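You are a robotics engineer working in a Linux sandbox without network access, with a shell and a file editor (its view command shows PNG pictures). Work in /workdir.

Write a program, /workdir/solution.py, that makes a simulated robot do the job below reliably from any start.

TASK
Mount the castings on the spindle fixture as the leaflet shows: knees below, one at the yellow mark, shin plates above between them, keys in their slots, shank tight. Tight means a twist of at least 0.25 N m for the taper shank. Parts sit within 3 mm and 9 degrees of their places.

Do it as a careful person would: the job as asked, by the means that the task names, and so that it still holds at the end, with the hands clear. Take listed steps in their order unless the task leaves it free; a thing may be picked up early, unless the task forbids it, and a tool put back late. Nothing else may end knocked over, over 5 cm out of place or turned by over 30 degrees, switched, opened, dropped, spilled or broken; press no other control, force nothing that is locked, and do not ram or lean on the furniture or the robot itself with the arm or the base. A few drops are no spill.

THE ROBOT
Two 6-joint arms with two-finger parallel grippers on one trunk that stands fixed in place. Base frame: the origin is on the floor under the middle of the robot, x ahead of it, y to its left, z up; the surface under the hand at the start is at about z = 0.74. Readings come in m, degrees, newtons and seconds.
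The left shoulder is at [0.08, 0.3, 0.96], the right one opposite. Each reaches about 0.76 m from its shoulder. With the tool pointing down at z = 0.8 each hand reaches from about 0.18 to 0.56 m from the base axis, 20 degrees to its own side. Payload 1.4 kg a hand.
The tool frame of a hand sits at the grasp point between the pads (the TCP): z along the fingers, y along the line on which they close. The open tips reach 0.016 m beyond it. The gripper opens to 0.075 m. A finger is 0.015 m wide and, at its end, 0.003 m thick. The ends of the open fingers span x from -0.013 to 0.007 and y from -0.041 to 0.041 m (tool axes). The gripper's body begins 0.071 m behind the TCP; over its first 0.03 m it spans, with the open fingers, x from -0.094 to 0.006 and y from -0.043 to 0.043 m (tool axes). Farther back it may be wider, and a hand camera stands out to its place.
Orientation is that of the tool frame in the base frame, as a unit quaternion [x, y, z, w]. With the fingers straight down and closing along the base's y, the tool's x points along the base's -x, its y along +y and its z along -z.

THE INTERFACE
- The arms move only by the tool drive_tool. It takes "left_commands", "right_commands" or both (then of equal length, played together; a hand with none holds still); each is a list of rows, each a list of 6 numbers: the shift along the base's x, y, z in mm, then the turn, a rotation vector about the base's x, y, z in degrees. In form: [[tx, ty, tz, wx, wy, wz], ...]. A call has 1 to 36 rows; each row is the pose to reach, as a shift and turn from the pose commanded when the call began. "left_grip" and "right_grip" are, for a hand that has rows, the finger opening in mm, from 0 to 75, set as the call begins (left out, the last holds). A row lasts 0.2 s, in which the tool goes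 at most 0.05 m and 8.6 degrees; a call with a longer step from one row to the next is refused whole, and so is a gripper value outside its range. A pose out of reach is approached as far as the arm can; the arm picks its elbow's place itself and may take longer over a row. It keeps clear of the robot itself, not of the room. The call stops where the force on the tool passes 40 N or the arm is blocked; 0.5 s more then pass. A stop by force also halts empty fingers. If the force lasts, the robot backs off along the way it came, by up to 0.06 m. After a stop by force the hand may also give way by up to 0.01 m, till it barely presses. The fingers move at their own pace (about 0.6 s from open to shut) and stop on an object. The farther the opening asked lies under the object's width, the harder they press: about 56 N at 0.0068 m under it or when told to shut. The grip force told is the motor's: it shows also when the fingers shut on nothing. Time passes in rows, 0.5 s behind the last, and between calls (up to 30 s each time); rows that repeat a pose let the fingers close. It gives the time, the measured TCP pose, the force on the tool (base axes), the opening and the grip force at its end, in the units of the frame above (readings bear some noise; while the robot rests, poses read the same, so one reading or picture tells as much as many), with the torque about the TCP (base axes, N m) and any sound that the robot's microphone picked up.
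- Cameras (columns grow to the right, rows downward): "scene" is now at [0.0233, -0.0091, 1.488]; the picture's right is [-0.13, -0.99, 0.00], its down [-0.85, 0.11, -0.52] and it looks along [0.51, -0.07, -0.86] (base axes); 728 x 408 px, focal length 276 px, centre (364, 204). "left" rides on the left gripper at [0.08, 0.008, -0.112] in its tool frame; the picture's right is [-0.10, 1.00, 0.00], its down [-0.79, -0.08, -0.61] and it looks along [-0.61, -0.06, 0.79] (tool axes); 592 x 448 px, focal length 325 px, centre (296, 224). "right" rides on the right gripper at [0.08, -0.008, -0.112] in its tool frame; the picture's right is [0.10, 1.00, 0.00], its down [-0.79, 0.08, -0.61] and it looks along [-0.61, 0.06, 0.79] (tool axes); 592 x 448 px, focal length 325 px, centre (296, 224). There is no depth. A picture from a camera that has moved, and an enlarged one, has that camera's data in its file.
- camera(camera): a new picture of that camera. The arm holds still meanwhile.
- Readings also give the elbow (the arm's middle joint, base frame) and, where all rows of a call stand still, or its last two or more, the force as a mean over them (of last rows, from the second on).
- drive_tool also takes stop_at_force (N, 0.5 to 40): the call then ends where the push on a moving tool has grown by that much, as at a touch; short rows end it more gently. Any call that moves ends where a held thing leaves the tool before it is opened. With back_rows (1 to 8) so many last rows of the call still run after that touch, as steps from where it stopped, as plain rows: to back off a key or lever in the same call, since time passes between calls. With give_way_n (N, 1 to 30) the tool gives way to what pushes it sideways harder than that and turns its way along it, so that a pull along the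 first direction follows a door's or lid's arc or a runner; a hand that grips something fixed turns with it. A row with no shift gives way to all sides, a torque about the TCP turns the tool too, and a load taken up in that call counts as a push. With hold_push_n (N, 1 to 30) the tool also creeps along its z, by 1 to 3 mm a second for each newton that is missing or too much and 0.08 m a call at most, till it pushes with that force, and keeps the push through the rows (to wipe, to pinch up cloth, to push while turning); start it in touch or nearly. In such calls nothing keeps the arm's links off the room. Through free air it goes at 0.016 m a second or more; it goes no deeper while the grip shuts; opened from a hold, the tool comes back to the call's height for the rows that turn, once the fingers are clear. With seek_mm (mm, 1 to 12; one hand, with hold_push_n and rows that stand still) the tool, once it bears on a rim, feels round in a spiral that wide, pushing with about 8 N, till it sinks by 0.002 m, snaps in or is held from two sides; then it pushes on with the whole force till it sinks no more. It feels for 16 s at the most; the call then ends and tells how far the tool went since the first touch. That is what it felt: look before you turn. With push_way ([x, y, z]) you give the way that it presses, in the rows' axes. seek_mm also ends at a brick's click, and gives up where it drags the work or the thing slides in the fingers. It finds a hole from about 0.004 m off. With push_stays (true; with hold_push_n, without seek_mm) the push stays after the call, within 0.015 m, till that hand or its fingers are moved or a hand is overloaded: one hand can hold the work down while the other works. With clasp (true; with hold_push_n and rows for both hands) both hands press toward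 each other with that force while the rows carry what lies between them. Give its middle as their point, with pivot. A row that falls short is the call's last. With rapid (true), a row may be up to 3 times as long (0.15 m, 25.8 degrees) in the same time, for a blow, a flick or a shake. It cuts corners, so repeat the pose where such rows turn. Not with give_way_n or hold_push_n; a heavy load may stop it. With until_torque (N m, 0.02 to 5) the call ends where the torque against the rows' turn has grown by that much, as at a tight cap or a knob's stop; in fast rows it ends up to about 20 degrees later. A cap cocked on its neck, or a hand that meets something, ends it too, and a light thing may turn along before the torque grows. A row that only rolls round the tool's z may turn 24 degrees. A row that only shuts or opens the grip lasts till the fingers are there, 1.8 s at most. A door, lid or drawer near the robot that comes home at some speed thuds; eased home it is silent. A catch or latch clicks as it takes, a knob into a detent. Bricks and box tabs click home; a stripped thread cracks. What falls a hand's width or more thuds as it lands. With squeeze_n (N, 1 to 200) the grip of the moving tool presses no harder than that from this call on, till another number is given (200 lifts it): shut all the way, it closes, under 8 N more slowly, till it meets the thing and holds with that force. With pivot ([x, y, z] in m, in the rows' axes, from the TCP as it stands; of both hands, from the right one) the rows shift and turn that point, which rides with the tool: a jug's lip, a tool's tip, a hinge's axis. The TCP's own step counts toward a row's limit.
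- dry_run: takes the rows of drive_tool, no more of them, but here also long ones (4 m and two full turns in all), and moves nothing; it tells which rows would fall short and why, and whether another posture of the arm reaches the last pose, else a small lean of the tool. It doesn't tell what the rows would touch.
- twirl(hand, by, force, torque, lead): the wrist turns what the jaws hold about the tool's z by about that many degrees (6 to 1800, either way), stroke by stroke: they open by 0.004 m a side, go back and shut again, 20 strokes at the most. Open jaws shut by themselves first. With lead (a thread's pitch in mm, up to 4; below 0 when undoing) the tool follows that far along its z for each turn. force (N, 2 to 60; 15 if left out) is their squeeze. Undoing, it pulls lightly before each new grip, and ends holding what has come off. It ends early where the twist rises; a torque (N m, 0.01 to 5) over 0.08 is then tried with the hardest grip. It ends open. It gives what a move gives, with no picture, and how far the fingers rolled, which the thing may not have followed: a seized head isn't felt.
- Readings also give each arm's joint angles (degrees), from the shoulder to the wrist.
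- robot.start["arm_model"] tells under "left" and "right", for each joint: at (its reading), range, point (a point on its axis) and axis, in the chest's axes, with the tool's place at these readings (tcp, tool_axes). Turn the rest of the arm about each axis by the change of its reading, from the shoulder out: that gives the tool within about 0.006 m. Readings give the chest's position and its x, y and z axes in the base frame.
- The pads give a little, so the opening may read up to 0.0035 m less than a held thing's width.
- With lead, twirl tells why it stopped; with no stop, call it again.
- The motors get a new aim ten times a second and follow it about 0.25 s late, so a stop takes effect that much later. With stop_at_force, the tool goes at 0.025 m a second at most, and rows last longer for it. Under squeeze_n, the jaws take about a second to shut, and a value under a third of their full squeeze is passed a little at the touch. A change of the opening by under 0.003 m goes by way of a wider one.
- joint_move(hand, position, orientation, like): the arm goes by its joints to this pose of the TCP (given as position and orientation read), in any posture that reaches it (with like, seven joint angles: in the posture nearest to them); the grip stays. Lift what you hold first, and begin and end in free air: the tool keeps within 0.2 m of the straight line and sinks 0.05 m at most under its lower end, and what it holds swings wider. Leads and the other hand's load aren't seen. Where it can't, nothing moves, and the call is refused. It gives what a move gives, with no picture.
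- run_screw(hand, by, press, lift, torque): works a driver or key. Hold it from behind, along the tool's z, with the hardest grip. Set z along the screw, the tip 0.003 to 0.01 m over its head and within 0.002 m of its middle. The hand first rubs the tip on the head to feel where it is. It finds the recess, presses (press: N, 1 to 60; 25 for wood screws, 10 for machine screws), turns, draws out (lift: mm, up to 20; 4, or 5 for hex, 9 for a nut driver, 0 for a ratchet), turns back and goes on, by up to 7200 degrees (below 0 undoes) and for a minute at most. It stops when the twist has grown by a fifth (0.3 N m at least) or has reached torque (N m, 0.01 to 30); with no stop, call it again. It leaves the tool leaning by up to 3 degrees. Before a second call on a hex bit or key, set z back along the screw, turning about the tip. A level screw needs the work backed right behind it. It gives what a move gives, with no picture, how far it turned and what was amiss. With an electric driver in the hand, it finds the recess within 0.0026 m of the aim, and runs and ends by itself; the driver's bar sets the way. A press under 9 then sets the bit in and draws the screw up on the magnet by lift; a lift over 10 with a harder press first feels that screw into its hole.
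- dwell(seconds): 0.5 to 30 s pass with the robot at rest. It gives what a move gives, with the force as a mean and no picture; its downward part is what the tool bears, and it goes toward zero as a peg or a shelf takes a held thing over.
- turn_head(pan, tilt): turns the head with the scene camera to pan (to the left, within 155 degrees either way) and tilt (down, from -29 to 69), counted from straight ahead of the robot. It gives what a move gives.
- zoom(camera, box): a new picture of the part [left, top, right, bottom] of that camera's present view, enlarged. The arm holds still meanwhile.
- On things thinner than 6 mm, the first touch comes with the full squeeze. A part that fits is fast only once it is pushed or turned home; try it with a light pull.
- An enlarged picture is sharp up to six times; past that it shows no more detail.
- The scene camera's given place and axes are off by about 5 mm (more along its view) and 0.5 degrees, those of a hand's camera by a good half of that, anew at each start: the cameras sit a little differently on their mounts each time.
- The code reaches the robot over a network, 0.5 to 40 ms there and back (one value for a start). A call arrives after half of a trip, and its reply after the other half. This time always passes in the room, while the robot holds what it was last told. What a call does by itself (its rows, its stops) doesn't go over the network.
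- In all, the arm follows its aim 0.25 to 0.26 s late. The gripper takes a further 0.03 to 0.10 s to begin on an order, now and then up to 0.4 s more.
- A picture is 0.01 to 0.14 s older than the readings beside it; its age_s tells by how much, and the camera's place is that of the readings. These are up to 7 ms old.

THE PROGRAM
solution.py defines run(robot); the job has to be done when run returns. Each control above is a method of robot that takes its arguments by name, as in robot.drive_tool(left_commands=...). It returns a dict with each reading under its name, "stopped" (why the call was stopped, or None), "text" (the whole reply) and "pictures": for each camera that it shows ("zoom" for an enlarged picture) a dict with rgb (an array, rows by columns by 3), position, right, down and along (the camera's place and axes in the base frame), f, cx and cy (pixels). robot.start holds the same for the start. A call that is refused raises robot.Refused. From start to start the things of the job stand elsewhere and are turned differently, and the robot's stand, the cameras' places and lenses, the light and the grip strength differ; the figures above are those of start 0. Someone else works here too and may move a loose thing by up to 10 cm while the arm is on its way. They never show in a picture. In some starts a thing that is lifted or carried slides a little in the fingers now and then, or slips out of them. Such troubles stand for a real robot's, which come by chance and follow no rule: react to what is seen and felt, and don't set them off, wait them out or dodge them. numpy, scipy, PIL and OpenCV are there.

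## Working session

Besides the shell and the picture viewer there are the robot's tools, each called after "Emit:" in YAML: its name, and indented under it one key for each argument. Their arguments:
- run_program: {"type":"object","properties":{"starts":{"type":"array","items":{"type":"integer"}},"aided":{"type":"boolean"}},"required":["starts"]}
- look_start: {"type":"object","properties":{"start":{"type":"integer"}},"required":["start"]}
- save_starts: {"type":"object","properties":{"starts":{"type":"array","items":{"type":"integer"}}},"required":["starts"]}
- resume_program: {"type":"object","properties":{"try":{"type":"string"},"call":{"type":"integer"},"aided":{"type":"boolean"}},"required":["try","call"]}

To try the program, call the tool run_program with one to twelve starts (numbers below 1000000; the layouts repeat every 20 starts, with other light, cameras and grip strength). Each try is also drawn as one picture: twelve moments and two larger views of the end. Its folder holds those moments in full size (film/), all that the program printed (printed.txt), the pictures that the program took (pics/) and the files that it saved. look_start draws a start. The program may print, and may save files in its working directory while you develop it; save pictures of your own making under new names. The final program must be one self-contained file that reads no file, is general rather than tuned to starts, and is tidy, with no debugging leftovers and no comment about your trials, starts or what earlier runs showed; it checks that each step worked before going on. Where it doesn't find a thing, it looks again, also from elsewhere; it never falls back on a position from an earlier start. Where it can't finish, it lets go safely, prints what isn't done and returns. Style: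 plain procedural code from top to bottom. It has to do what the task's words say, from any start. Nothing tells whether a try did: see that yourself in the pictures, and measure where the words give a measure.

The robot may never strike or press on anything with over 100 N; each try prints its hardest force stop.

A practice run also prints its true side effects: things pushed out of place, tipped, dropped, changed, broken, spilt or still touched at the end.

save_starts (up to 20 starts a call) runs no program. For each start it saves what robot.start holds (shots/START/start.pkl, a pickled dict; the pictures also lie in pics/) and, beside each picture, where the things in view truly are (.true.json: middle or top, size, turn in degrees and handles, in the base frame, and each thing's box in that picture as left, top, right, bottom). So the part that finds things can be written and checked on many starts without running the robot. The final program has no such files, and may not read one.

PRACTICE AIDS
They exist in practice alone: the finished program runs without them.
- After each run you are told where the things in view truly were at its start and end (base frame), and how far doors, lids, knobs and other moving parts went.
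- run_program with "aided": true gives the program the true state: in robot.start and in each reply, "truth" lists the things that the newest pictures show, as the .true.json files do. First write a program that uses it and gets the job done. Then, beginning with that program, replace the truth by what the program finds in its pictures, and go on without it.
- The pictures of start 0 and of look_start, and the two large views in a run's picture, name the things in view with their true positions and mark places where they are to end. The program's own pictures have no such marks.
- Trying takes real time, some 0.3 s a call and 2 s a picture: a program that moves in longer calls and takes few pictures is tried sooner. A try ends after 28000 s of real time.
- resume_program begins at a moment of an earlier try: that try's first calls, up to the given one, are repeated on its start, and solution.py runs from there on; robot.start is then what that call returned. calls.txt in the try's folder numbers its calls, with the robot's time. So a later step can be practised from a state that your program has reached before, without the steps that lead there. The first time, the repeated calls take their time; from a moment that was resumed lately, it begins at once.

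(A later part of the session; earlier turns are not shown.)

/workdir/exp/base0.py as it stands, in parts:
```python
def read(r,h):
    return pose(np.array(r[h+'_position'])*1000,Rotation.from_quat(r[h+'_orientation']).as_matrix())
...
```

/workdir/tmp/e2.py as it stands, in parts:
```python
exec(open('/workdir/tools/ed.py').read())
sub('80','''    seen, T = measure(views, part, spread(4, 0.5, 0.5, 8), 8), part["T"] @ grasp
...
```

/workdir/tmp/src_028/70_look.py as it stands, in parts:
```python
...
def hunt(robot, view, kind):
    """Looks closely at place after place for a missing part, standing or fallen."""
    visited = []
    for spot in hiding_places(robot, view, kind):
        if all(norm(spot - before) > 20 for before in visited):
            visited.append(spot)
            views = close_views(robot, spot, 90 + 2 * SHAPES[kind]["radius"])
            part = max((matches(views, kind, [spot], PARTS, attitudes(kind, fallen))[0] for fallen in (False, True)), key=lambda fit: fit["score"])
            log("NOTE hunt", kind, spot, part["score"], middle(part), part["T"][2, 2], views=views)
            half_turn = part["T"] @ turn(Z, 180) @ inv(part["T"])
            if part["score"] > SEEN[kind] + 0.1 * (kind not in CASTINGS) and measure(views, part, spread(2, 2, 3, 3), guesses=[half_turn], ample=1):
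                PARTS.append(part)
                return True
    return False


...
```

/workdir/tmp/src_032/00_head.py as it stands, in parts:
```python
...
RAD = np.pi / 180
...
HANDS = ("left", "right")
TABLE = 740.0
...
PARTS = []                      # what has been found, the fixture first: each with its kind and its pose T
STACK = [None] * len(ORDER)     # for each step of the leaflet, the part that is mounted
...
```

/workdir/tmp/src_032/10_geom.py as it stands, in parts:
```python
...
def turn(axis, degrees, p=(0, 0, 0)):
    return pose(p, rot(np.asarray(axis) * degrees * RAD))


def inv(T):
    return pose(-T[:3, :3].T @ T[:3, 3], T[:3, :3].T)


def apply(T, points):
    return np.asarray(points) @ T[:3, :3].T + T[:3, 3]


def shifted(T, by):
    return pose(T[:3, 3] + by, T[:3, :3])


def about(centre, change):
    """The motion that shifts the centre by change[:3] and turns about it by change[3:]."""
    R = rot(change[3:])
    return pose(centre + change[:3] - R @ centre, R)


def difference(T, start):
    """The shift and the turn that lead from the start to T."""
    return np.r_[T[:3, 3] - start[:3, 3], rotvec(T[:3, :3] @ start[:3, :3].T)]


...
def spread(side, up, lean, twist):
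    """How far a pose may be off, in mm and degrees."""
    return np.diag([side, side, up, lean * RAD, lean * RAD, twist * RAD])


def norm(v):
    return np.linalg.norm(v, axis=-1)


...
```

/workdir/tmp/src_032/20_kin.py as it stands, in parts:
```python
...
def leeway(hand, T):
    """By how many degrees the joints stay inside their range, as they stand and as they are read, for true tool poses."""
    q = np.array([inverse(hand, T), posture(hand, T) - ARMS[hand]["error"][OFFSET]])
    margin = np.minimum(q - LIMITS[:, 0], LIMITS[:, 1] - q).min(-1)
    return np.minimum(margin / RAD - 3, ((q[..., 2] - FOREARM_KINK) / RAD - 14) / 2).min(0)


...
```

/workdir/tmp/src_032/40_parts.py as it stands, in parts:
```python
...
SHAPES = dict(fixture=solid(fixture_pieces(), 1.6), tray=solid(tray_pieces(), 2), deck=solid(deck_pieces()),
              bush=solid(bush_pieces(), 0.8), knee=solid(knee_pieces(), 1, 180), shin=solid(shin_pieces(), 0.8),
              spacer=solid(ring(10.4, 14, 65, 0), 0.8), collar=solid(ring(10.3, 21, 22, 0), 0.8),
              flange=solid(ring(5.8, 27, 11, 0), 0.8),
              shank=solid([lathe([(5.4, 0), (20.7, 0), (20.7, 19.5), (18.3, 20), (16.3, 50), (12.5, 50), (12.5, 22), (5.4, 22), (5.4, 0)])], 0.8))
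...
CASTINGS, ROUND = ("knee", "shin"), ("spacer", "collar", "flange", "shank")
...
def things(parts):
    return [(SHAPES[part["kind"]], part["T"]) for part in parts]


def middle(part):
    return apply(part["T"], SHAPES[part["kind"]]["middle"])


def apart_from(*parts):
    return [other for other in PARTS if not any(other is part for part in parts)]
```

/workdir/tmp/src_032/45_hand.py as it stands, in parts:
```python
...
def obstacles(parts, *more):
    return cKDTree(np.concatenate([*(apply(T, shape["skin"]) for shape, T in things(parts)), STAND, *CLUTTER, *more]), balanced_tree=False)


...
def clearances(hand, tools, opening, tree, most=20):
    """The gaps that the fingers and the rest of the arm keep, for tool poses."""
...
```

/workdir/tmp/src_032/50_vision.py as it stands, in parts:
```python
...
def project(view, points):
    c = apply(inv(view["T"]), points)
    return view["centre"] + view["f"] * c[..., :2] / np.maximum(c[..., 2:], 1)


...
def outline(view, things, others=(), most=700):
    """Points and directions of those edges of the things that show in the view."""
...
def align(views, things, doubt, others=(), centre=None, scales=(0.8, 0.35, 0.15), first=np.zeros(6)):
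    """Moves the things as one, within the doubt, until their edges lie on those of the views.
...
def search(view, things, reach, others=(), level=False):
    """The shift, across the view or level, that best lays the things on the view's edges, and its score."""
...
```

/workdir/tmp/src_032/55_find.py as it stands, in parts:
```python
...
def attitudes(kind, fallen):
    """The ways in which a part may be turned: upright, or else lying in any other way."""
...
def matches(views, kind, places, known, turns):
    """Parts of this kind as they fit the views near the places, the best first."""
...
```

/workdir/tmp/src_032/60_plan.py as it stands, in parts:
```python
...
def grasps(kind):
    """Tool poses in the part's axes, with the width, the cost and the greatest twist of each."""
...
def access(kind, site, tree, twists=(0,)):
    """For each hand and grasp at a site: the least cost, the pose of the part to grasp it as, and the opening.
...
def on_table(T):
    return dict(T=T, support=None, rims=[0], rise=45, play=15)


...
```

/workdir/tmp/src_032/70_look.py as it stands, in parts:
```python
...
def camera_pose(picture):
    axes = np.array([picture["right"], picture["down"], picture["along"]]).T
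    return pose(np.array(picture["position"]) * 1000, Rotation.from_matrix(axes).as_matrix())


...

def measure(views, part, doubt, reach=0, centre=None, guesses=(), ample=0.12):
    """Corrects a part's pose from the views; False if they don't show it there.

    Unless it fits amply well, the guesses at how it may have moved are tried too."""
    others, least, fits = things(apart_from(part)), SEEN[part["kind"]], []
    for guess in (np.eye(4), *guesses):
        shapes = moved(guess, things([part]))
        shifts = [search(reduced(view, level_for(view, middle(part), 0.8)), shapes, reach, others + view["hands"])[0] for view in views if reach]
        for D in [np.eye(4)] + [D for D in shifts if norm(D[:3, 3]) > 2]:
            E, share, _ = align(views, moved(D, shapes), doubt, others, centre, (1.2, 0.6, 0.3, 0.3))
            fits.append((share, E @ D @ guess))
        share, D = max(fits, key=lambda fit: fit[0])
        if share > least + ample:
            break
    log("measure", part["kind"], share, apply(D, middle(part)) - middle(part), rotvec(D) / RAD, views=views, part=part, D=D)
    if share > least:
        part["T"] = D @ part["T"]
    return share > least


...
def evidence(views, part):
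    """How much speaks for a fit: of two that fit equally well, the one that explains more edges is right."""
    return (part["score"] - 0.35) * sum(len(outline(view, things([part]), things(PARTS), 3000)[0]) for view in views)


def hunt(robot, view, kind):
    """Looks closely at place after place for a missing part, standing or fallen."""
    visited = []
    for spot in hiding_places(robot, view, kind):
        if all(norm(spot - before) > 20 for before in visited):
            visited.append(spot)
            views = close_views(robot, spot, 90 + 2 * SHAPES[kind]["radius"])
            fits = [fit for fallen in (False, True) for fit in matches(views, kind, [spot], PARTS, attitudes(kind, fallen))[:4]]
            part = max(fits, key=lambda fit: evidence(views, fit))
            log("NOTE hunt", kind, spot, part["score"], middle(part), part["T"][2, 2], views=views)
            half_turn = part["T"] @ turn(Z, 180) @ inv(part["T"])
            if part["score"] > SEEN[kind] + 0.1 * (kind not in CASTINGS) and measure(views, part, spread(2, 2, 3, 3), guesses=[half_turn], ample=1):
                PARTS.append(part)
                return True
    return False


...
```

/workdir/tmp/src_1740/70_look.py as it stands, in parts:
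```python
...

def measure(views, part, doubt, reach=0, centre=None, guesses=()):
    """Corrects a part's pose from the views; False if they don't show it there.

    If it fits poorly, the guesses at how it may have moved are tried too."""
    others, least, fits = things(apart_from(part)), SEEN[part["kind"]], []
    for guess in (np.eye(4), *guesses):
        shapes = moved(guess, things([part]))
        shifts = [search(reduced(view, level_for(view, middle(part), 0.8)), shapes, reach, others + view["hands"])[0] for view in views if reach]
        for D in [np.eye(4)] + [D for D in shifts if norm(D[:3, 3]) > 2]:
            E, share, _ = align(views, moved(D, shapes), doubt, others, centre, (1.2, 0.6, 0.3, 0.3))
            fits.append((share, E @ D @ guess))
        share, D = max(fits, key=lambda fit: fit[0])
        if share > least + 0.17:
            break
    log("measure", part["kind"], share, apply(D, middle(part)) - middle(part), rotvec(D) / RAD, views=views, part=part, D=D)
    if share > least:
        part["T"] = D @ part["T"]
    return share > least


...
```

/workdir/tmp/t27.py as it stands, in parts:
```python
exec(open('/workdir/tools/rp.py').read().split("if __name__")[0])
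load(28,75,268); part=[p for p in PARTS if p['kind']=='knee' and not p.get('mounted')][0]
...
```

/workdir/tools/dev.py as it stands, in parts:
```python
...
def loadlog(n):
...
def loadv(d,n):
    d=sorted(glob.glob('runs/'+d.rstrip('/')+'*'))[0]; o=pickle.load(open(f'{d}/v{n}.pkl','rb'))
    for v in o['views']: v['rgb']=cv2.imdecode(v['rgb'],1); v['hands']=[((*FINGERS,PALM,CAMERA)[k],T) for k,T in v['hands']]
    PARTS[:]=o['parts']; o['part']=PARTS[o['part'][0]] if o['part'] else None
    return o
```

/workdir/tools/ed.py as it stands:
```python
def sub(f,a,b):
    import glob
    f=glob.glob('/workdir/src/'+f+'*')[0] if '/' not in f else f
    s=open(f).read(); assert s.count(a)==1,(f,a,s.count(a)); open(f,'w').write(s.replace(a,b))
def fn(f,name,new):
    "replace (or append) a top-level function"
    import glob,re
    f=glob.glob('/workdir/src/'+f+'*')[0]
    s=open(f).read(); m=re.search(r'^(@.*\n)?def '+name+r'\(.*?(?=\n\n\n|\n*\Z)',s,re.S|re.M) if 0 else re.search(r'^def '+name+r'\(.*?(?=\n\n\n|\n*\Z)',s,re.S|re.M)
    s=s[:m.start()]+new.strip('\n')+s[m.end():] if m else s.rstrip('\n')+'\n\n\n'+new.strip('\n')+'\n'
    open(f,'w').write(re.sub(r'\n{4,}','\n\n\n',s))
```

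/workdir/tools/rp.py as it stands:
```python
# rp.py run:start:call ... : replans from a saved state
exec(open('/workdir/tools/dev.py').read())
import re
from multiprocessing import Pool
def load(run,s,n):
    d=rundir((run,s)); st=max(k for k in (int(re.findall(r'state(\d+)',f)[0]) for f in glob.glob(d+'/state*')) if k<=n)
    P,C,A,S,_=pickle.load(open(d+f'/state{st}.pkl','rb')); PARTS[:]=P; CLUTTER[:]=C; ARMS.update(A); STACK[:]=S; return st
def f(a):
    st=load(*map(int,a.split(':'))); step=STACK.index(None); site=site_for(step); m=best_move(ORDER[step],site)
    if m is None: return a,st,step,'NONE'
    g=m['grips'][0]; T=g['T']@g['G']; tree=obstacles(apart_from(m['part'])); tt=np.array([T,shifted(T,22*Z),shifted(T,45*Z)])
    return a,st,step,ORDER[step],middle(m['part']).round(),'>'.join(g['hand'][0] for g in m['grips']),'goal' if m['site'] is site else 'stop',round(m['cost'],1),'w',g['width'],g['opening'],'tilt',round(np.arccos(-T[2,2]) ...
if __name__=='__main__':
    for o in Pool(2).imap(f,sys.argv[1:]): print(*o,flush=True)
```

View /workdir/tmp/a.png

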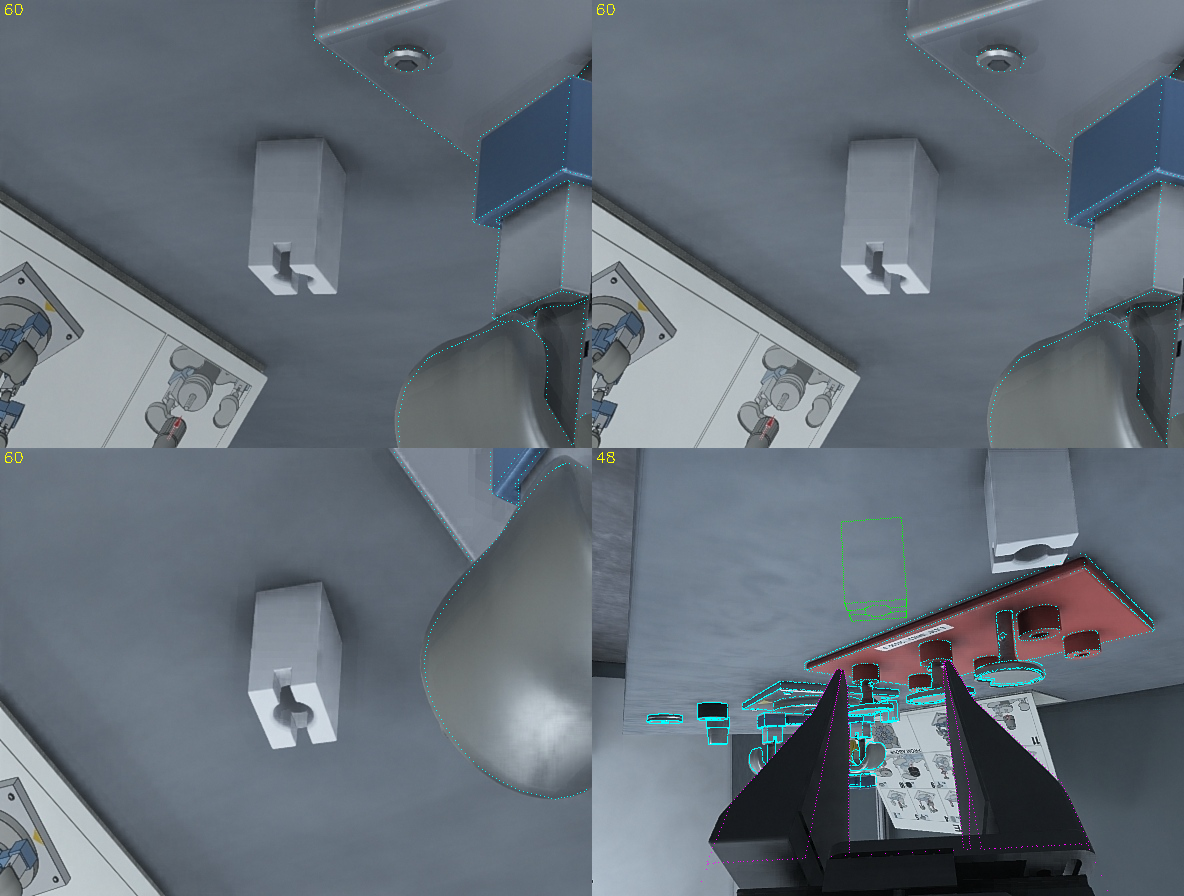

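```bash
cd /workdir && grep -n -A8 "def loadv" tools/dev.py; cat > tmp/t28.py <<'E'
exec(open('/workdir/tools/dev.py').read())
import re
V=loadv('032_start88',60)['views']; spot=np.array([652.6,-8.8,756.4])
fits=[fit for fallen in (False, True) for fit in matches(V,'bush',[spot],PARTS,attitudes('bush',fallen))[:4]]
for f in fits: print('%.2f %.0f'%(f['score'],evidence(V,f)),f['T'][:3,2],f['T'][:3,0],middle(f))
E
timeout 200 python3 tmp/t28.py; grep -n -A18 "^def resting" src/55_find.py; grep -n -A28 "^def search" src/50_vision.py
```

```text
60:def loadv(d,n):
61-    d=sorted(glob.glob('runs/'+d.rstrip('/')+'*'))[0]; o=pickle.load(open(f'{d}/v{n}.pkl','rb'))
62-    for v in o['views']: v['rgb']=cv2.imdecode(v['rgb'],1); v['hands']=[((*FINGERS,PALM,CAMERA)[k],T) for k,T in v['hands']]
63-    PARTS[:]=o['parts']; o['part']=PARTS[o['part'][0]] if o['part'] else None
64-    return o
0.56 258 [0.02 0.04 1.  ] [-0.93  0.36  0.01] [652.13  -9.84 755.22]
0.56 251 [0.03 0.04 1.  ] [-0.93  0.36  0.01] [652.14  -9.83 755.23]
0.54 237 [0.03 0.05 1.  ] [-0.93  0.36  0.01] [652.06  -9.92 755.33]
0.53 213 [0.05 0.07 1.  ] [-0.93  0.36  0.02] [651.62 -10.4  755.85]
0.68 316 [ 0.01  0.02 -1.  ] [ 0.94 -0.35  0.  ] [652.34  -9.55 754.86]
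0.55 149 [-0.14 -0.18 -0.97] [-0.63 -0.74  0.23] [654.2   -8.07 752.41]
0.54 159 [ 0.07  0.06 -1.  ] [0.58 0.81 0.09] [653.13  -8.56 754.29]
0.54 153 [ 0.06  0.07 -1.  ] [-0.59 -0.81 -0.09] [652.61  -9.18 754.62]
85:def resting(kind, R, spot, known):
86-    """The pose of a part that is turned by R and rests with its middle over the spot."""
87-    ground = TABLE
88-    for part in known:
89-        half, top = dict(fixture=((85, 85), 10), tray=((80, 128), 8)).get(part["kind"], ((0, 0), 0))
90-        if (abs(apply(inv(part["T"]), spot)[:2]) < half).all():
91-            ground = TABLE + top
92-    shape = SHAPES[kind]
93-    return pose((*(spot - R @ shape["middle"])[:2], ground - (shape["corners"] @ R[2]).min()), R)
94-
95-
96-def attitudes(kind, fallen):
97-    """The ways in which a part may be turned: upright, or else lying in any other way."""
98-    step = dict(fixture=8, tray=5, deck=6).get(kind, 15)
99-    if not fallen:
100-        return [rot(Z * a * RAD) for a in range(0, 360 // len(symmetries(kind)), step)]
101-    if kind in ("knee", "shin"):
102-        ups = [(lean, way) for lean in range(40, 181, 20) for way in np.linspace(0, 360, int(18 * np.sin(lean * RAD)) + 2)[1:]]
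103-    else:
159:def search(view, things, reach, others=(), level=False):
160-    """The shift, across the view or level, that best lays the things on the view's edges, and its score."""
161-    points, ways = outline(view, things, others, 120 if level else 400)
162-    if len(points) < 12:
163-        return np.eye(4), 0.0
164-    ray = points.mean(0) - view["T"][:3, 3]
165-    right = unit(np.cross(view["T"][:3, 1], ray))
166-    shifts = grid(reach, 1.5 * norm(ray) / view["f"], (X, Y) if level else (right, np.cross(unit(ray), right)))
167-    scores = edge_scores(view, points, ways, shifts)
168-    best = np.argmax(scores * (1 - 0.12 * (norm(shifts) / reach) ** 2))
169-    return pose(shifts[best]), scores[best]
```

```bash
cd /workdir && cat >> tmp/t28.py <<'E'
ims=[]
for f in (fits[0],fits[4]):
    for v in V[1:]:
        q=project(v,middle(f)); s=2.4; im=cv2.warpAffine(v['rgb'][:,:,::-1].copy(),np.array([[s,0,200-s*q[0]],[0,s,250-s*q[1]]]),(400,500),flags=cv2.INTER_CUBIC)
        for u,w in ((project(v,outline(v,things([f]),things(PARTS),3000)[0])-q)*s+(200,250)).round().astype(int): cv2.circle(im,(u,w),1,(0,255,0),-1)
        ims.append(im)
cv2.imwrite('tmp/a.png',np.hstack(ims))
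E
timeout 200 python3 tmp/t28.py >/dev/null; sed -n 52,88p src/50_vision.py; sed -n 28,37p src/40_parts.py
```

```text
def reduced(view, level):
    """The view at half its size for each level, with its gradients."""
    if level not in view["levels"]:
        rgb = np.sqrt(view["rgb"].astype("f4") + 10) * 21
        for _ in range(level):
            rgb = cv2.pyrDown(rgb)
        rgb = cv2.GaussianBlur(rgb, (0, 0), 0.5 if level else 0.9)
        gx, gy = cv2.Scharr(rgb, -1, 1, 0) / 32, cv2.Scharr(rgb, -1, 0, 1) / 32
        best = (gx ** 2 + gy ** 2).argmax(2)[..., None]
        slope = np.concatenate([np.take_along_axis(g, best, 2) for g in (gx, gy)], 2)
        view["levels"][level] = dict(rgb=rgb, slope=slope, f=view["f"] / 2 ** level, centre=view["centre"] / 2 ** level)
    view["levels"][level].update(T=view["T"], hands=view["hands"])
    return view["levels"][level]


def level_for(view, point, mm_a_pixel):
    return int(np.clip(np.round(np.log2(mm_a_pixel * view["f"] / norm(point - view["T"][:3, 3]))), 0, 3))


def edge_offsets(view, pixels, normals, span):
    """How far along each normal the picture has edges, and how clear these are."""
    steps = np.arange(-span - 3, span + 4)
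    at = (pixels[:, None] + normals[:, None] * steps[:, None]).astype("f4")
    tangent = (normals[:, None, ::-1] * (1.5, -1.5)).astype("f4")
    g = sum(cv2.remap(view["slope"], at + k * tangent, None, cv2.INTER_LINEAR) for k in (-1, 0, 1)) / 3
    m = abs((g * normals[:, None]).sum(2))
    left, mid, right = m[:, 2:-4], m[:, 3:-3], m[:, 4:-2]
    rise = np.maximum(mid - np.minimum(m[:, :-6], m[:, 6:]) - 0.3, 0)
    peak = (mid > left) & (mid >= right) & (mid > 0.92 * norm(g[:, 3:-3]))
    offsets = steps[3:-3] + peak * 0.5 * (right - left) / np.maximum(2 * mid - left - right, 1e-6)
    return offsets, peak * rise / (rise + 0.8)


def moved(D, things):
    return [(shape, D @ T) for shape, T in things]


def bush_pieces():
    slot, floor = 2.38, 27.9
    angles = np.linspace(1, -1, 7) * np.arccos(slot / 5.86)
    bore = 5.86 * np.c_[np.cos(angles), -np.sin(angles)]
    wall = np.array([(slot, -12), (9.5, -12), (9.5, -4), (9.5, 0), (9.5, 4), (9.5, 12), (slot, 12)])
    halves = [np.c_[points[[0, *range(7), 6]], [min(z, floor)] + [z] * 7 + [min(z, floor)]] for points, z in
              ((wall * 0, 0), (wall, 0), (wall, floor), (wall, 34), (bore, 34), (bore, floor), (bore, 10), (bore * 0, 10))]
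    return [loft([np.r_[half, half * (-1, -1, 1)] for half in halves])]
```

View /workdir/tmp/a.png

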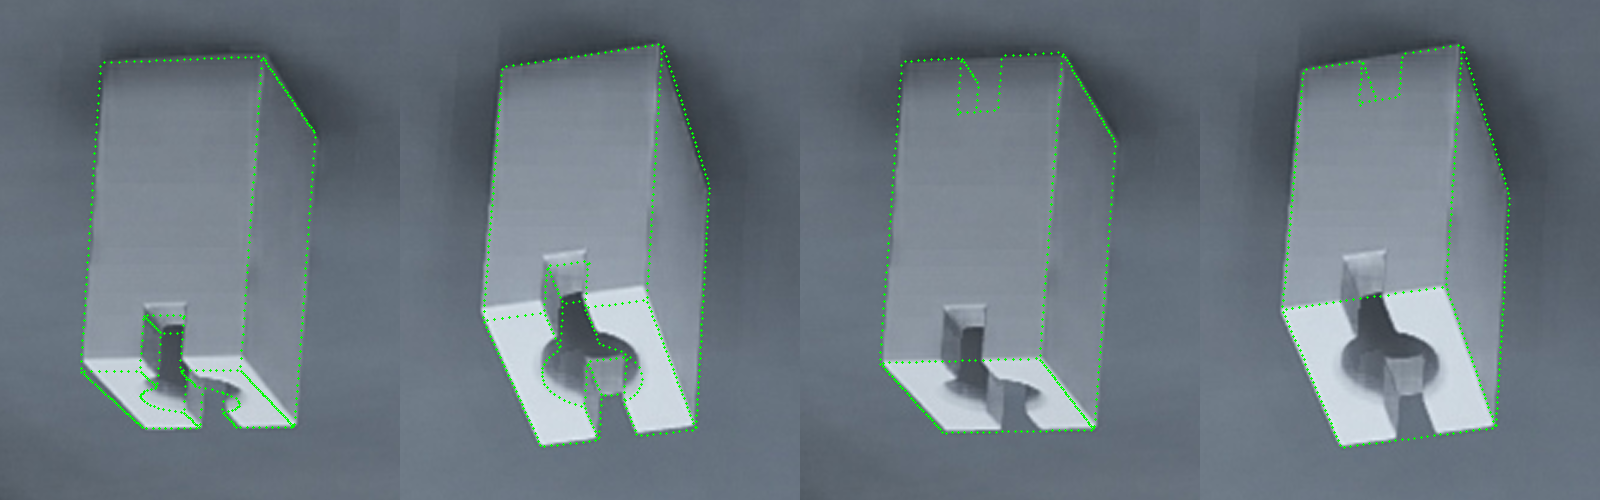

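```bash
cd /workdir && python3 - <<'E'
exec(open('/workdir/tools/ed.py').read())
fn('70','evidence','''
def way_round(views, part):
    """The part's pose, or one that is half a turn from it and looks much alike: whichever explains the most edges."""
    shape, others, fits = SHAPES[part["kind"]], things(apart_from(part)), []
    for axis in (0 * Z, Z if part["kind"] in CASTINGS else X):
        T = part["T"] @ about(shape["middle"] * Z, np.r_[0, 0, 0, np.pi * axis])
        D, share, _ = align(views, [(shape, T)], spread(1.5, 1.5, 2, 2), others, scales=(1.2, 0.6, 0.3, 0.3))
        edges = sum(len(outline(view, [(shape, D @ T)], others + view["hands"], 3000)[0]) for view in views)
        fits.append(((share - 0.35) * edges, D @ T))
    log("way round", part["kind"], *[fit[0] for fit in fits])
    return max(fits, key=lambda fit: fit[0])[1]
''')
sub('70','''            fits = [fit for fallen in (False, True) for fit in matches(views, kind, [spot], PARTS, attitudes(kind, fallen))[:4]]
            part = max(fits, key=lambda fit: evidence(views, fit))
''','''            part = max((matches(views, kind, [spot], PARTS, attitudes(kind, fallen))[0] for fallen in (False, True)), key=lambda fit: fit["score"])
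            part["T"] = way_round(views, part)
''')
sub('70','''            half_turn = part["T"] @ turn(Z, 180) @ inv(part["T"])
''','')
sub('70',''', guesses=[half_turn], ample=1)''',')')
sub('70',''', guesses=(), ample=0.12):''',', guesses=()):')
sub('70','least + ample','least + 0.12')
E
cat > tmp/t29.py <<'E'
exec(open('/workdir/tools/dev.py').read())
import re
from multiprocessing import Pool
jobs=[]
for f in sorted(glob.glob('runs/0[23][2568]_start*/log.txt')):
    if '022' in f: continue
    ls=open(f).read().split('\n')
    for i,l in enumerate(ls):
        m=re.search(r'^(\d+) \d+ measure bush ([\d.]+) .* #(\d+)',l)
        if m and float(m[2])>.42 and int(m[1])<900:
            ty='hunt' if 'hunt' in ls[i-1] else 'sits' if 'PLACED' in ls[i+1] else 'pick' if 'pick off' in ls[i+1] else None
            if ty: jobs.append((f.split('/')[1],m[3],ty,m[1]))
def log(*a,**k): R[:]=a[2:]
R=[]
def g(j):
    o=loadv(j[0],j[1]); p=o['part']
    if p is None:
        p=max((matches(o['views'],'bush',[SP[j]],PARTS,attitudes('bush',fallen))[0] for fallen in (False,True)),key=lambda f:f['score'])
    else: p['T']=o['D']@p['T']
    T=way_round(o['views'],p); return j,*R,T[2,2]
SP={}
for j in jobs:
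    if j[2]=='hunt': SP[j]=np.array(re.search(r'^%s \d+ NOTE hunt bush \[(.*?)\]'%j[3],open(f'runs/{j[0]}/log.txt').read(),re.M)[1].split(),float)
res=Pool(2).map(g,jobs)
for ty in ('hunt','sits','pick'):
    r=sorted([x for x in res if x[0][2]==ty],key=lambda x:x[1]-x[2]); print(ty,len(r),np.percentile([x[1]-x[2] for x in r],(5,25,50)))
    for x in r[:12]: print('  ',*x[0],'%.0f %.0f up %.1f'%x[1:])
E
timeout 550 python3 tmp/t29.py 2>&1 | head -50
```

```text
hunt 14 [-95.5  -72.61 -63.92]
   032_start88 61 hunt 388 277 403 up 1.0
   028_start68 96 hunt 607 328 406 up 1.0
   028_start68 59 hunt 390 279 357 up 1.0
   028_start68 85 hunt 542 230 304 up 1.0
   028_start68 75 hunt 486 316 385 up 1.0
   028_start68 70 hunt 454 332 401 up 1.0
   028_start68 90 hunt 570 300 365 up 1.0
   028_start68 106 hunt 661 280 342 up 1.0
   028_start68 101 hunt 634 333 392 up 1.0
   028_start68 111 hunt 689 323 382 up 1.0
   028_start68 65 hunt 427 221 278 up 1.0
   028_start68 117 hunt 727 259 309 up 1.0
sits 185 [22.23 40.91 49.91]
   032_start88 81 sits 481 66 161 up -1.0
   032_start88 68 sits 438 86 143 up 1.0
   032_start88 125 sits 738 53 97 up -1.0
   026_start56 64 sits 415 92 109 up -1.0
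   025_start38 64 sits 375 39 37 up 1.0
   026_start45 21 sits 151 124 106 up 1.0
   032_start95 10 sits 88 138 119 up 1.0
   026_start40 26 sits 180 128 109 up 1.0
   025_start38 91 sits 538 161 139 up 1.0
   028_start66 8 sits 79 125 103 up 1.0
   026_start53 74 sits 500 124 101 up 1.0
   028_start66 55 sits 369 129 105 up 1.0
pick 181 [13.37 19.34 37.34]
   032_start88 62 pick 390 114 165 up 1.0
   028_start68 71 pick 456 102 146 up 1.0
   032_start88 78 pick 457 153 189 up 0.1
   032_start88 74 pick 444 137 170 up 1.0
   032_start70 53 pick 363 138 160 up -1.0
   026_start56 56 pick 370 121 109 up 1.0
   028_start61 14 pick 103 134 122 up 1.0
   028_start75 64 pick 418 139 126 up 1.0
   026_start40 67 pick 412 125 112 up 1.0
   028_start66 56 pick 371 167 154 up 1.0
   025_start38 16 pick 117 151 137 up 1.0
   028_start77 14 pick 109 102 88 up 1.0
```

```bash
cd /workdir && cat > tmp/t30.py <<'E'
exec(open('/workdir/tools/dev.py').read())
import re
np.set_printoptions(precision=1)
for d in sorted(glob.glob('runs/0[23][2568]_start*')):
    if '022' in d: continue
    with open(d+'/log.pkl','rb') as f: o=pickle.load(f)[3]
    sts=sorted(int(re.findall(r'state(\d+)',f)[0]) for f in glob.glob(d+'/state*'))
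    P,C,A,S,_=pickle.load(open(d+f'/state{sts[0]}.pkl','rb')); A=pickle.load(open(d+f'/state{sts[-1]}.pkl','rb'))[2]
    tr=o['truth']; tb=np.array([t['middle'] for t in tr if 'bush' in t['name'] and t.get('middle')])*1000
    e=np.median([middle(p)-tb[norm(tb-middle(p)).argmin()] for p in P if p['kind']=='bush'],0)
    L=loadlog((int(d[5:8]),int(d.split('start')[1]))); pic=[x[3]['pictures']['zoom'] for x in L if x[1]=='zoom' and x[2]['camera']=='scene'][0]
    H=P[0]['head']['T']; R=camera_pose(pic); df=difference(H,R); ray=R[:3,:3]@apply(inv(H),P[0]['T'][:3,3]); plain=R[:3,3]+ray*(TABLE-R[2,3])/ray[2]-P[0]['T'][:3,3]+e
    print(d[5:],'world',e[:2],'plain',plain[:2],'asread',(R[:3,3]+ray-P[0]['T'][:3,3]+e*(1,1,0)),'head',df[:3],df[3:]/RAD,'L',A['left']['error'][18:21],'R',A['right']['error'][18:21])
E
timeout 550 python3 tmp/t30.py 2>&1 | sed 's/  */ /g' | head -50; python3 - <<'E'
import pickle
with open('/workdir/runs/032_start88/log.pkl','rb') as f:
    while 1:
        r=pickle.load(f)
        if r[0] in (396,399,412): print(r[0],[l for l in r[3]['text'].split('\n') if 'reach' in l], r[3]['left_joint angles'],r[3]['right_joint angles'])
        if r[0]>412: break
E
```

```text
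Traceback (most recent call last):
 File "/workdir/tmp/t30.py", line 10, in <module>
 e=np.median([middle(p)-tb[norm(tb-middle(p)).argmin()] for p in P if p['kind']=='bush'],0)
 ~~^~~~~~~~~~
ValueError: operands could not be broadcast together with shapes (0,) (3,) 
396 ['left hand out of reach, approached as far as the arm can: row 2 (row 2: joint 5, 6 at its end (1 is at the shoulder); short by 0.008 m and 3.0 degrees)'] [0.9, 15.3, 0.0, 123.8, 78.2, 2.6, 115.2] [22.9, 9.6, 0.0, 140.1, -54.9, 36.5, 98.0]
399 ['left hand out of reach, approached as far as the arm can: row 3 (row 3: joint 5, 6 at its end (1 is at the shoulder); short by 0.006 m and 2.0 degrees)'] [1.6, 14.0, 0.0, 123.9, 79.0, 2.6, 117.3] [22.8, 9.6, 0.0, 140.1, -54.8, 36.5, 97.9]
412 ['left hand out of reach, approached as far as the arm can: row 1 (row 1: joint 5, 6 at its end (1 is at the shoulder); short by 0.005 m and 1.0 degrees)'] [2.7, 13.3, 0.0, 123.9, 82.4, 2.6, 117.2] [22.8, 9.6, 0.0, 140.1, -54.8, 36.5, 97.9]
```

```bash
cd /workdir && python3 - <<'E'
import pickle
with open('/workdir/runs/032_start88/log.pkl','rb') as f:
    r=pickle.load(f); t=r[3]['truth']; print(len(t)); print([x.get('name') for x in t]); print(t[1])
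E
```

```text
16
['star deck', 'socket bush', 'small knee casting', 'socket bush', 'small knee casting', 'socket bush', 'small knee casting', 'star deck', 'socket bush', 'small shin plate', 'socket bush', 'small shin plate', 'socket bush', 'small shin plate', 'spacer tube', 'collar']
{'name': 'socket bush', 'centre': [0.354, 0.388, 0.757], 'size': [0.024, 0.019, 0.034], 'yaw': 38.0, 'tilt': 0, 'foot_top_z': [0.74, 0.774]}
```

```bash
cd /workdir && sed -i "s/t\['middle'\] for t in tr if 'bush' in t\['name'\] and t.get('middle')/t['centre'] for t in tr if 'bush' in t['name']/" tmp/t30.py; timeout 550 python3 tmp/t30.py 2>&1 | sed 's/  */ /g' | head -50
```

```text
025_start32 world [5.1 6.2] plain [3.2 6. ] asread [ 5.1 6.2 -3.1] head [-1.7 3.7 2.3] [-0.3 -0.1 0. ] L [ 6.8 -1.7 -1.9] R [20.3 -3.4 -0.5]
025_start34 world [-0.2 0.5] plain [1.1 0.5] asread [-0.2 0.5 2.1] head [ 0.3 4.5 -1.9] [-0.3 0. -0. ] L [-5.7 3.9 0. ] R [-3.3 1.9 -1.2]
025_start38 world [ 3.9 -5.5] plain [ 0.8 -4.8] asread [ 3.9 -5.5 -4.9] head [-0.2 2.9 4.4] [-0.2 -0. 0. ] L [19.5 -4.2 -6.7] R [11.5 -6.4 -5.3]
025_start39 world [8.1 1.7] plain [9. 1.5] asread [8.1 1.7 1.5] head [4.7 2.2 1.3] [-0.2 0.4 -0. ] L [13.7 2.7 1.4] R [21.3 -0.9 -2.6]
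026_start40 world [-0.4 0.9] plain [-3.9 1.7] asread [-0.4 0.9 -5.7] head [-2.3 -2.5 4.6] [ 0.2 -0.2 -0. ] L [ 6.7 5.6 -2. ] R [-3.3 -2.2 -0. ]
026_start42 world [2.3 5.7] plain [5.3 5.1] asread [2.3 5.7 4.3] head [ 2.9 1.1 -2.4] [-0.1 0.2 -0. ] L [ 4.6 -1.2 -3.7] R [10.5 -4.7 0.3]
026_start43 world [7.2 5.9] plain [2.8 5.9] asread [ 7.2 5.9 -7. ] head [1.9 4.8 8.2] [-0.4 0.1 -0. ] L [2.9 7.5 0. ] R [ 8.6 6.7 -1.2]
026_start45 world [7.3 6.1] plain [3.1 7. ] asread [ 7.3 6.1 -7.3] head [2.3 5.4 7.9] [-0.4 0.2 -0. ] L [ 6.7 -0.6 -1.2] R [12.5 3.7 -1.8]
026_start47 world [12.3 -8.3] plain [12.7 -8.4] asread [12.3 -8.3 0.6] head [ 8.7 -2.8 6.2] [0.2 0.7 0. ] L [28.5 -2.7 -1.3] R [ 9.7 -6.6 -0.2]
026_start53 world [3.3 6.7] plain [-2.2 6.6] asread [ 3.3 6.7 -8.7] head [-1.6 5.9 7.7] [-0.4 -0.1 0. ] L [-9.1 4.3 2. ] R [-10. 6.6 -6.7]
026_start55 world [-1.7 12.6] plain [-1.6 12.6] asread [-1.7 12.6 0.2] head [-0.3 4. -0.3] [-0.3 -0. 0. ] L [ 7.3 8.4 -4.6] R [ 4.8 12.2 -3.8]
026_start56 world [-11.5 -11.3] plain [-14.2 -10.9] asread [-11.5 -11.3 -4.5] head [-6.7 -6.9 0.9] [ 0.5 -0.5 -0. ] L [ -0.9 -12.2 -1.7] R [-11.4 -13.4 -3. ]
028_start61 world [0.1 8.7] plain [-4.3 8.2] asread [ 0.1 8.7 -7.1] head [3. 2.3 9.2] [-0.2 0.2 -0. ] L [10.1 4. -5.6] R [ 6. 0.6 -1.3]
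028_start64 world [ 5.1 -0.2] plain [ 0.3 -1.2] asread [ 5.1 -0.2 -7.6] head [ 5. -6.5 9.8] [0.5 0.4 0. ] L [13.4 0.4 -1.7] R [ 8.4 -5.5 -3.2]
028_start66 world [1.5 1.1] plain [-0.6 1.3] asread [ 1.5 1.1 -3.4] head [-0. -1. 3.4] [ 0.1 -0. -0. ] L [ 1. 0.1 -0.4] R [15.4 -8. -1.4]
028_start68 world [-0.7 4.4] plain [-6.7 4.3] asread [-0.7 4.4 -9.6] head [-1. 2.8 9. ] [-0.2 -0.1 0. ] L [ 5.5 -2.1 -3.4] R [-9.5 0.5 -1.9]
028_start69 world [13.4 -1.6] plain [ 6.5 -0.9] asread [ 13.4 -1.6 -10.9] head [ 1.7 3.3 11.8] [-0.2 0.1 -0. ] L [ 8.3 -3.6 -0.1] R [ 37.1 -12.9 -8.3]
028_start70 world [ 0.1 -1.8] plain [ 0.3 -1.9] asread [ 0.1 -1.8 0.3] head [2.6 0.7 1.3] [-0.1 0.2 -0. ] L [ 5.6 14.2 -1.1] R [ 0.9 -1.1 1.8]
028_start71 world [8. 1.] plain [-0.6 1.8] asread [ 8. 1. -12.2] head [ 0.7 -2.9 12.8] [0.2 0.1 0. ] L [-7.8 -0.2 -1.5] R [ 5.8 -7.2 2.1]
028_start73 world [0.2 2.4] plain [-5. 2.4] asread [ 0.2 2.4 -8.3] head [-0.2 -7.5 8.1] [ 0.6 -0. -0. ] L [-15.5 -4.3 5.5] R [-4.6 -3.4 -1.9]
028_start75 world [-5.8 2.3] plain [-2.6 2.4] asread [-5.8 2.3 5.2] head [ 4.8 4.3 -2.1] [-0.3 0.4 -0. ] L [ 2.9 -3. -5.9] R [ 5.7 0.1 -7. ]
028_start77 world [-5.6 -5.7] plain [-6.3 -5.5] asread [-5.6 -5.7 -1.3] head [-3.1 1.6 -0.7] [-0.1 -0.2 0. ] L [-9.8 -5.3 -3. ] R [ -7.2 -11.9 -4.5]
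032_start69 world [13.5 -1.7] plain [ 6.4 -0.9] asread [ 13.5 -1.7 -11. ] head [ 1.8 3.4 11.9] [-0.3 0.1 -0. ] L [12.2 -0.9 -0.4] R [35.2 -9.9 -3.9]
032_start70 world [ 0.1 -1.8] plain [ 0.3 -1.8] asread [ 0.1 -1.8 0.3] head [3.6 0.9 1.8] [-0.1 0.3 -0. ] L [12.9 1.5 -1.5] R [ 1.8 -2.4 -4.3]
032_start71 world [7.7 0.9] plain [-0.5 1.7] asread [ 7.7 0.9 -11.7] head [ 0.8 -2.2 12.4] [0.2 0.1 0. ] L [-5.6 -0.8 -4.3] R [ 4.2 -6. -0.1]
032_start82 world [10.2 6.1] plain [15.1 5.2] asread [10.2 6.1 6.8] head [ 8.3 -2.6 -0.6] [0.2 0.6 0. ] L [ 9.6 -3.8 -3.5] R [18.2 -5.9 2.5]
032_start88 world [12.2 6.4] plain [13.8 6.4] asread [12.2 6.4 2.4] head [6.2 3.4 1.7] [-0.3 0.5 -0. ] L [23.7 5.9 -3. ] R [-0.8 8.7 -6.6]
032_start89 world [-3.1 -4.5] plain [-6.4 -4.1] asread [-3.1 -4.5 -5.3] head [-0. 0. 5.3] [-0. -0. 0.] L [-5.2 -8.1 -0.4] R [ 22.1 -18.9 -8.2]
032_start93 world [14.2 -3.4] plain [ 8.5 -3.3] asread [14.2 -3.4 -8.8] head [ 3.5 -2.8 11.1] [0.2 0.3 0. ] L [-0.4 -8.4 0.2] R [ 1.7 -7.1 -2. ]
032_start95 world [-1.8 1.8] plain [-3.3 1.8] asread [-1.8 1.8 -2.3] head [0.2 1.7 2.4] [-0.1 0. -0. ] L [ 7.2 -1.5 -2.9] R [10.5 -1.3 -6. ]
```

```bash
cd /workdir && cat > tmp/t31.py <<'E'
exec(open('/workdir/tools/rp.py').read().split("if __name__")[0])
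def show(tag,part,drop=()):
    tree=obstacles([p for p in apart_from(part) if p['kind'] not in drop]); G,W,C,_=grasps(part['kind'])
    held,starts,op=access(part['kind'],on_table(part['T']),tree,(0,-12,12)); tot=held+C; out=[]
    for h in (0,1):
        g=tot[h].argmin(); T=starts[h,g]@G[g]; tt=np.array([T,shifted(T,22*Z),shifted(T,45*Z)])
        out.append('%s %.1f w%.0f c%.0f tilt%.0f lw%.1f gap%.1f'%(HANDS[h][0],tot[h,g],W[g],C[g],np.arccos(-T[2,2])/RAD,leeway(HANDS[h],tt).min(),clearances(HANDS[h],tt,op[h,g],tree)[1].min()) if np.isfinite(tot[h,g]) else '-')
    print(tag,drop,middle(part).round(),*out,sep=' | ')
for a in ((32,88,23),(32,88,118),(32,88,342),(28,68,40),(28,68,110),(28,68,342),(32,70,30),(32,70,70),(26,43,35),(26,43,70)):
    load(*a); F=PARTS[0]['T'][:3,3]; part=min([p for p in PARTS if p['kind']=='bush' and not p.get('mounted')],key=lambda p:norm(middle(p)-F-(140,0,0)))
    for drop in ((),('spacer',)): show((a,STACK.index(None)),part,drop)
E
timeout 500 python3 tmp/t31.py | head -30
```

```text
((32, 88, 23), 0) | () | [629.  86. 757.] | l 3.0 w24 c0 tilt35 lw12.4 gap20.0 | -
((32, 88, 23), 0) | ('spacer',) | [629.  86. 757.] | l 3.0 w24 c0 tilt35 lw12.4 gap20.0 | -
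((32, 88, 118), 3) | () | [318.  91. 757.] | l 0.0 w19 c0 tilt15 lw20.6 gap20.0 | r 0.0 w24 c0 tilt5 lw15.0 gap20.0
((32, 88, 118), 3) | ('spacer',) | [318.  91. 757.] | l 0.0 w19 c0 tilt15 lw20.6 gap20.0 | r 0.0 w24 c0 tilt5 lw15.0 gap20.0
((32, 88, 342), 10) | () | [648. -14. 757.] | - | -
((32, 88, 342), 10) | ('spacer',) | [648. -14. 757.] | - | -
((28, 68, 40), 0) | () | [639. -11. 757.] | l 3.4 w24 c0 tilt45 lw9.2 gap17.5 | r 3.9 w19 c0 tilt55 lw12.6 gap13.7
((28, 68, 40), 0) | ('spacer',) | [639. -11. 757.] | l 3.4 w24 c0 tilt45 lw9.2 gap17.5 | r 3.2 w19 c0 tilt55 lw12.6 gap18.3
((28, 68, 110), 3) | () | [639. -11. 757.] | l 5.5 w31 c5 tilt50 lw8.1 gap20.0 | r 3.9 w19 c0 tilt55 lw12.2 gap13.7
((28, 68, 110), 3) | ('spacer',) | [639. -11. 757.] | l 5.5 w31 c5 tilt50 lw8.1 gap20.0 | r 3.3 w19 c0 tilt58 lw4.9 gap10.9
((28, 68, 342), 11) | () | [616.  86. 757.] | l 5.2 w31 c5 tilt45 lw13.1 gap20.0 | -
((28, 68, 342), 11) | ('spacer',) | [616.  86. 757.] | l 5.2 w31 c5 tilt45 lw13.1 gap20.0 | -
((32, 70, 30), 0) | () | [649. -17. 757.] | - | r 5.8 w31 c5 tilt45 lw9.3 gap14.8
((32, 70, 30), 0) | ('spacer',) | [649. -17. 757.] | - | r 5.8 w31 c5 tilt45 lw9.3 gap14.8
((32, 70, 70), 1) | () | [649. -17. 757.] | - | r 6.2 w19 c3 tilt55 lw8.7 gap8.4
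((32, 70, 70), 1) | ('spacer',) | [649. -17. 757.] | - | r 6.2 w19 c3 tilt55 lw8.7 gap8.4
((26, 43, 35), 0) | () | [608.  41. 758.] | l 3.0 w19 c0 tilt35 lw11.3 gap19.0 | r 6.4 w31 c5 tilt45 lw9.6 gap12.3
((26, 43, 35), 0) | ('spacer',) | [608.  41. 758.] | l 3.0 w19 c0 tilt35 lw11.3 gap19.0 | r 6.4 w31 c5 tilt45 lw9.6 gap12.3
((26, 43, 70), 1) | () | [608.  41. 758.] | l 3.1 w19 c0 tilt35 lw11.1 gap19.0 | r 5.5 w24 c0 tilt55 lw3.5 gap16.1
((26, 43, 70), 1) | ('spacer',) | [608.  41. 758.] | l 3.1 w19 c0 tilt35 lw11.1 gap19.0 | r 5.5 w24 c0 tilt55 lw3.5 gap16.1
```

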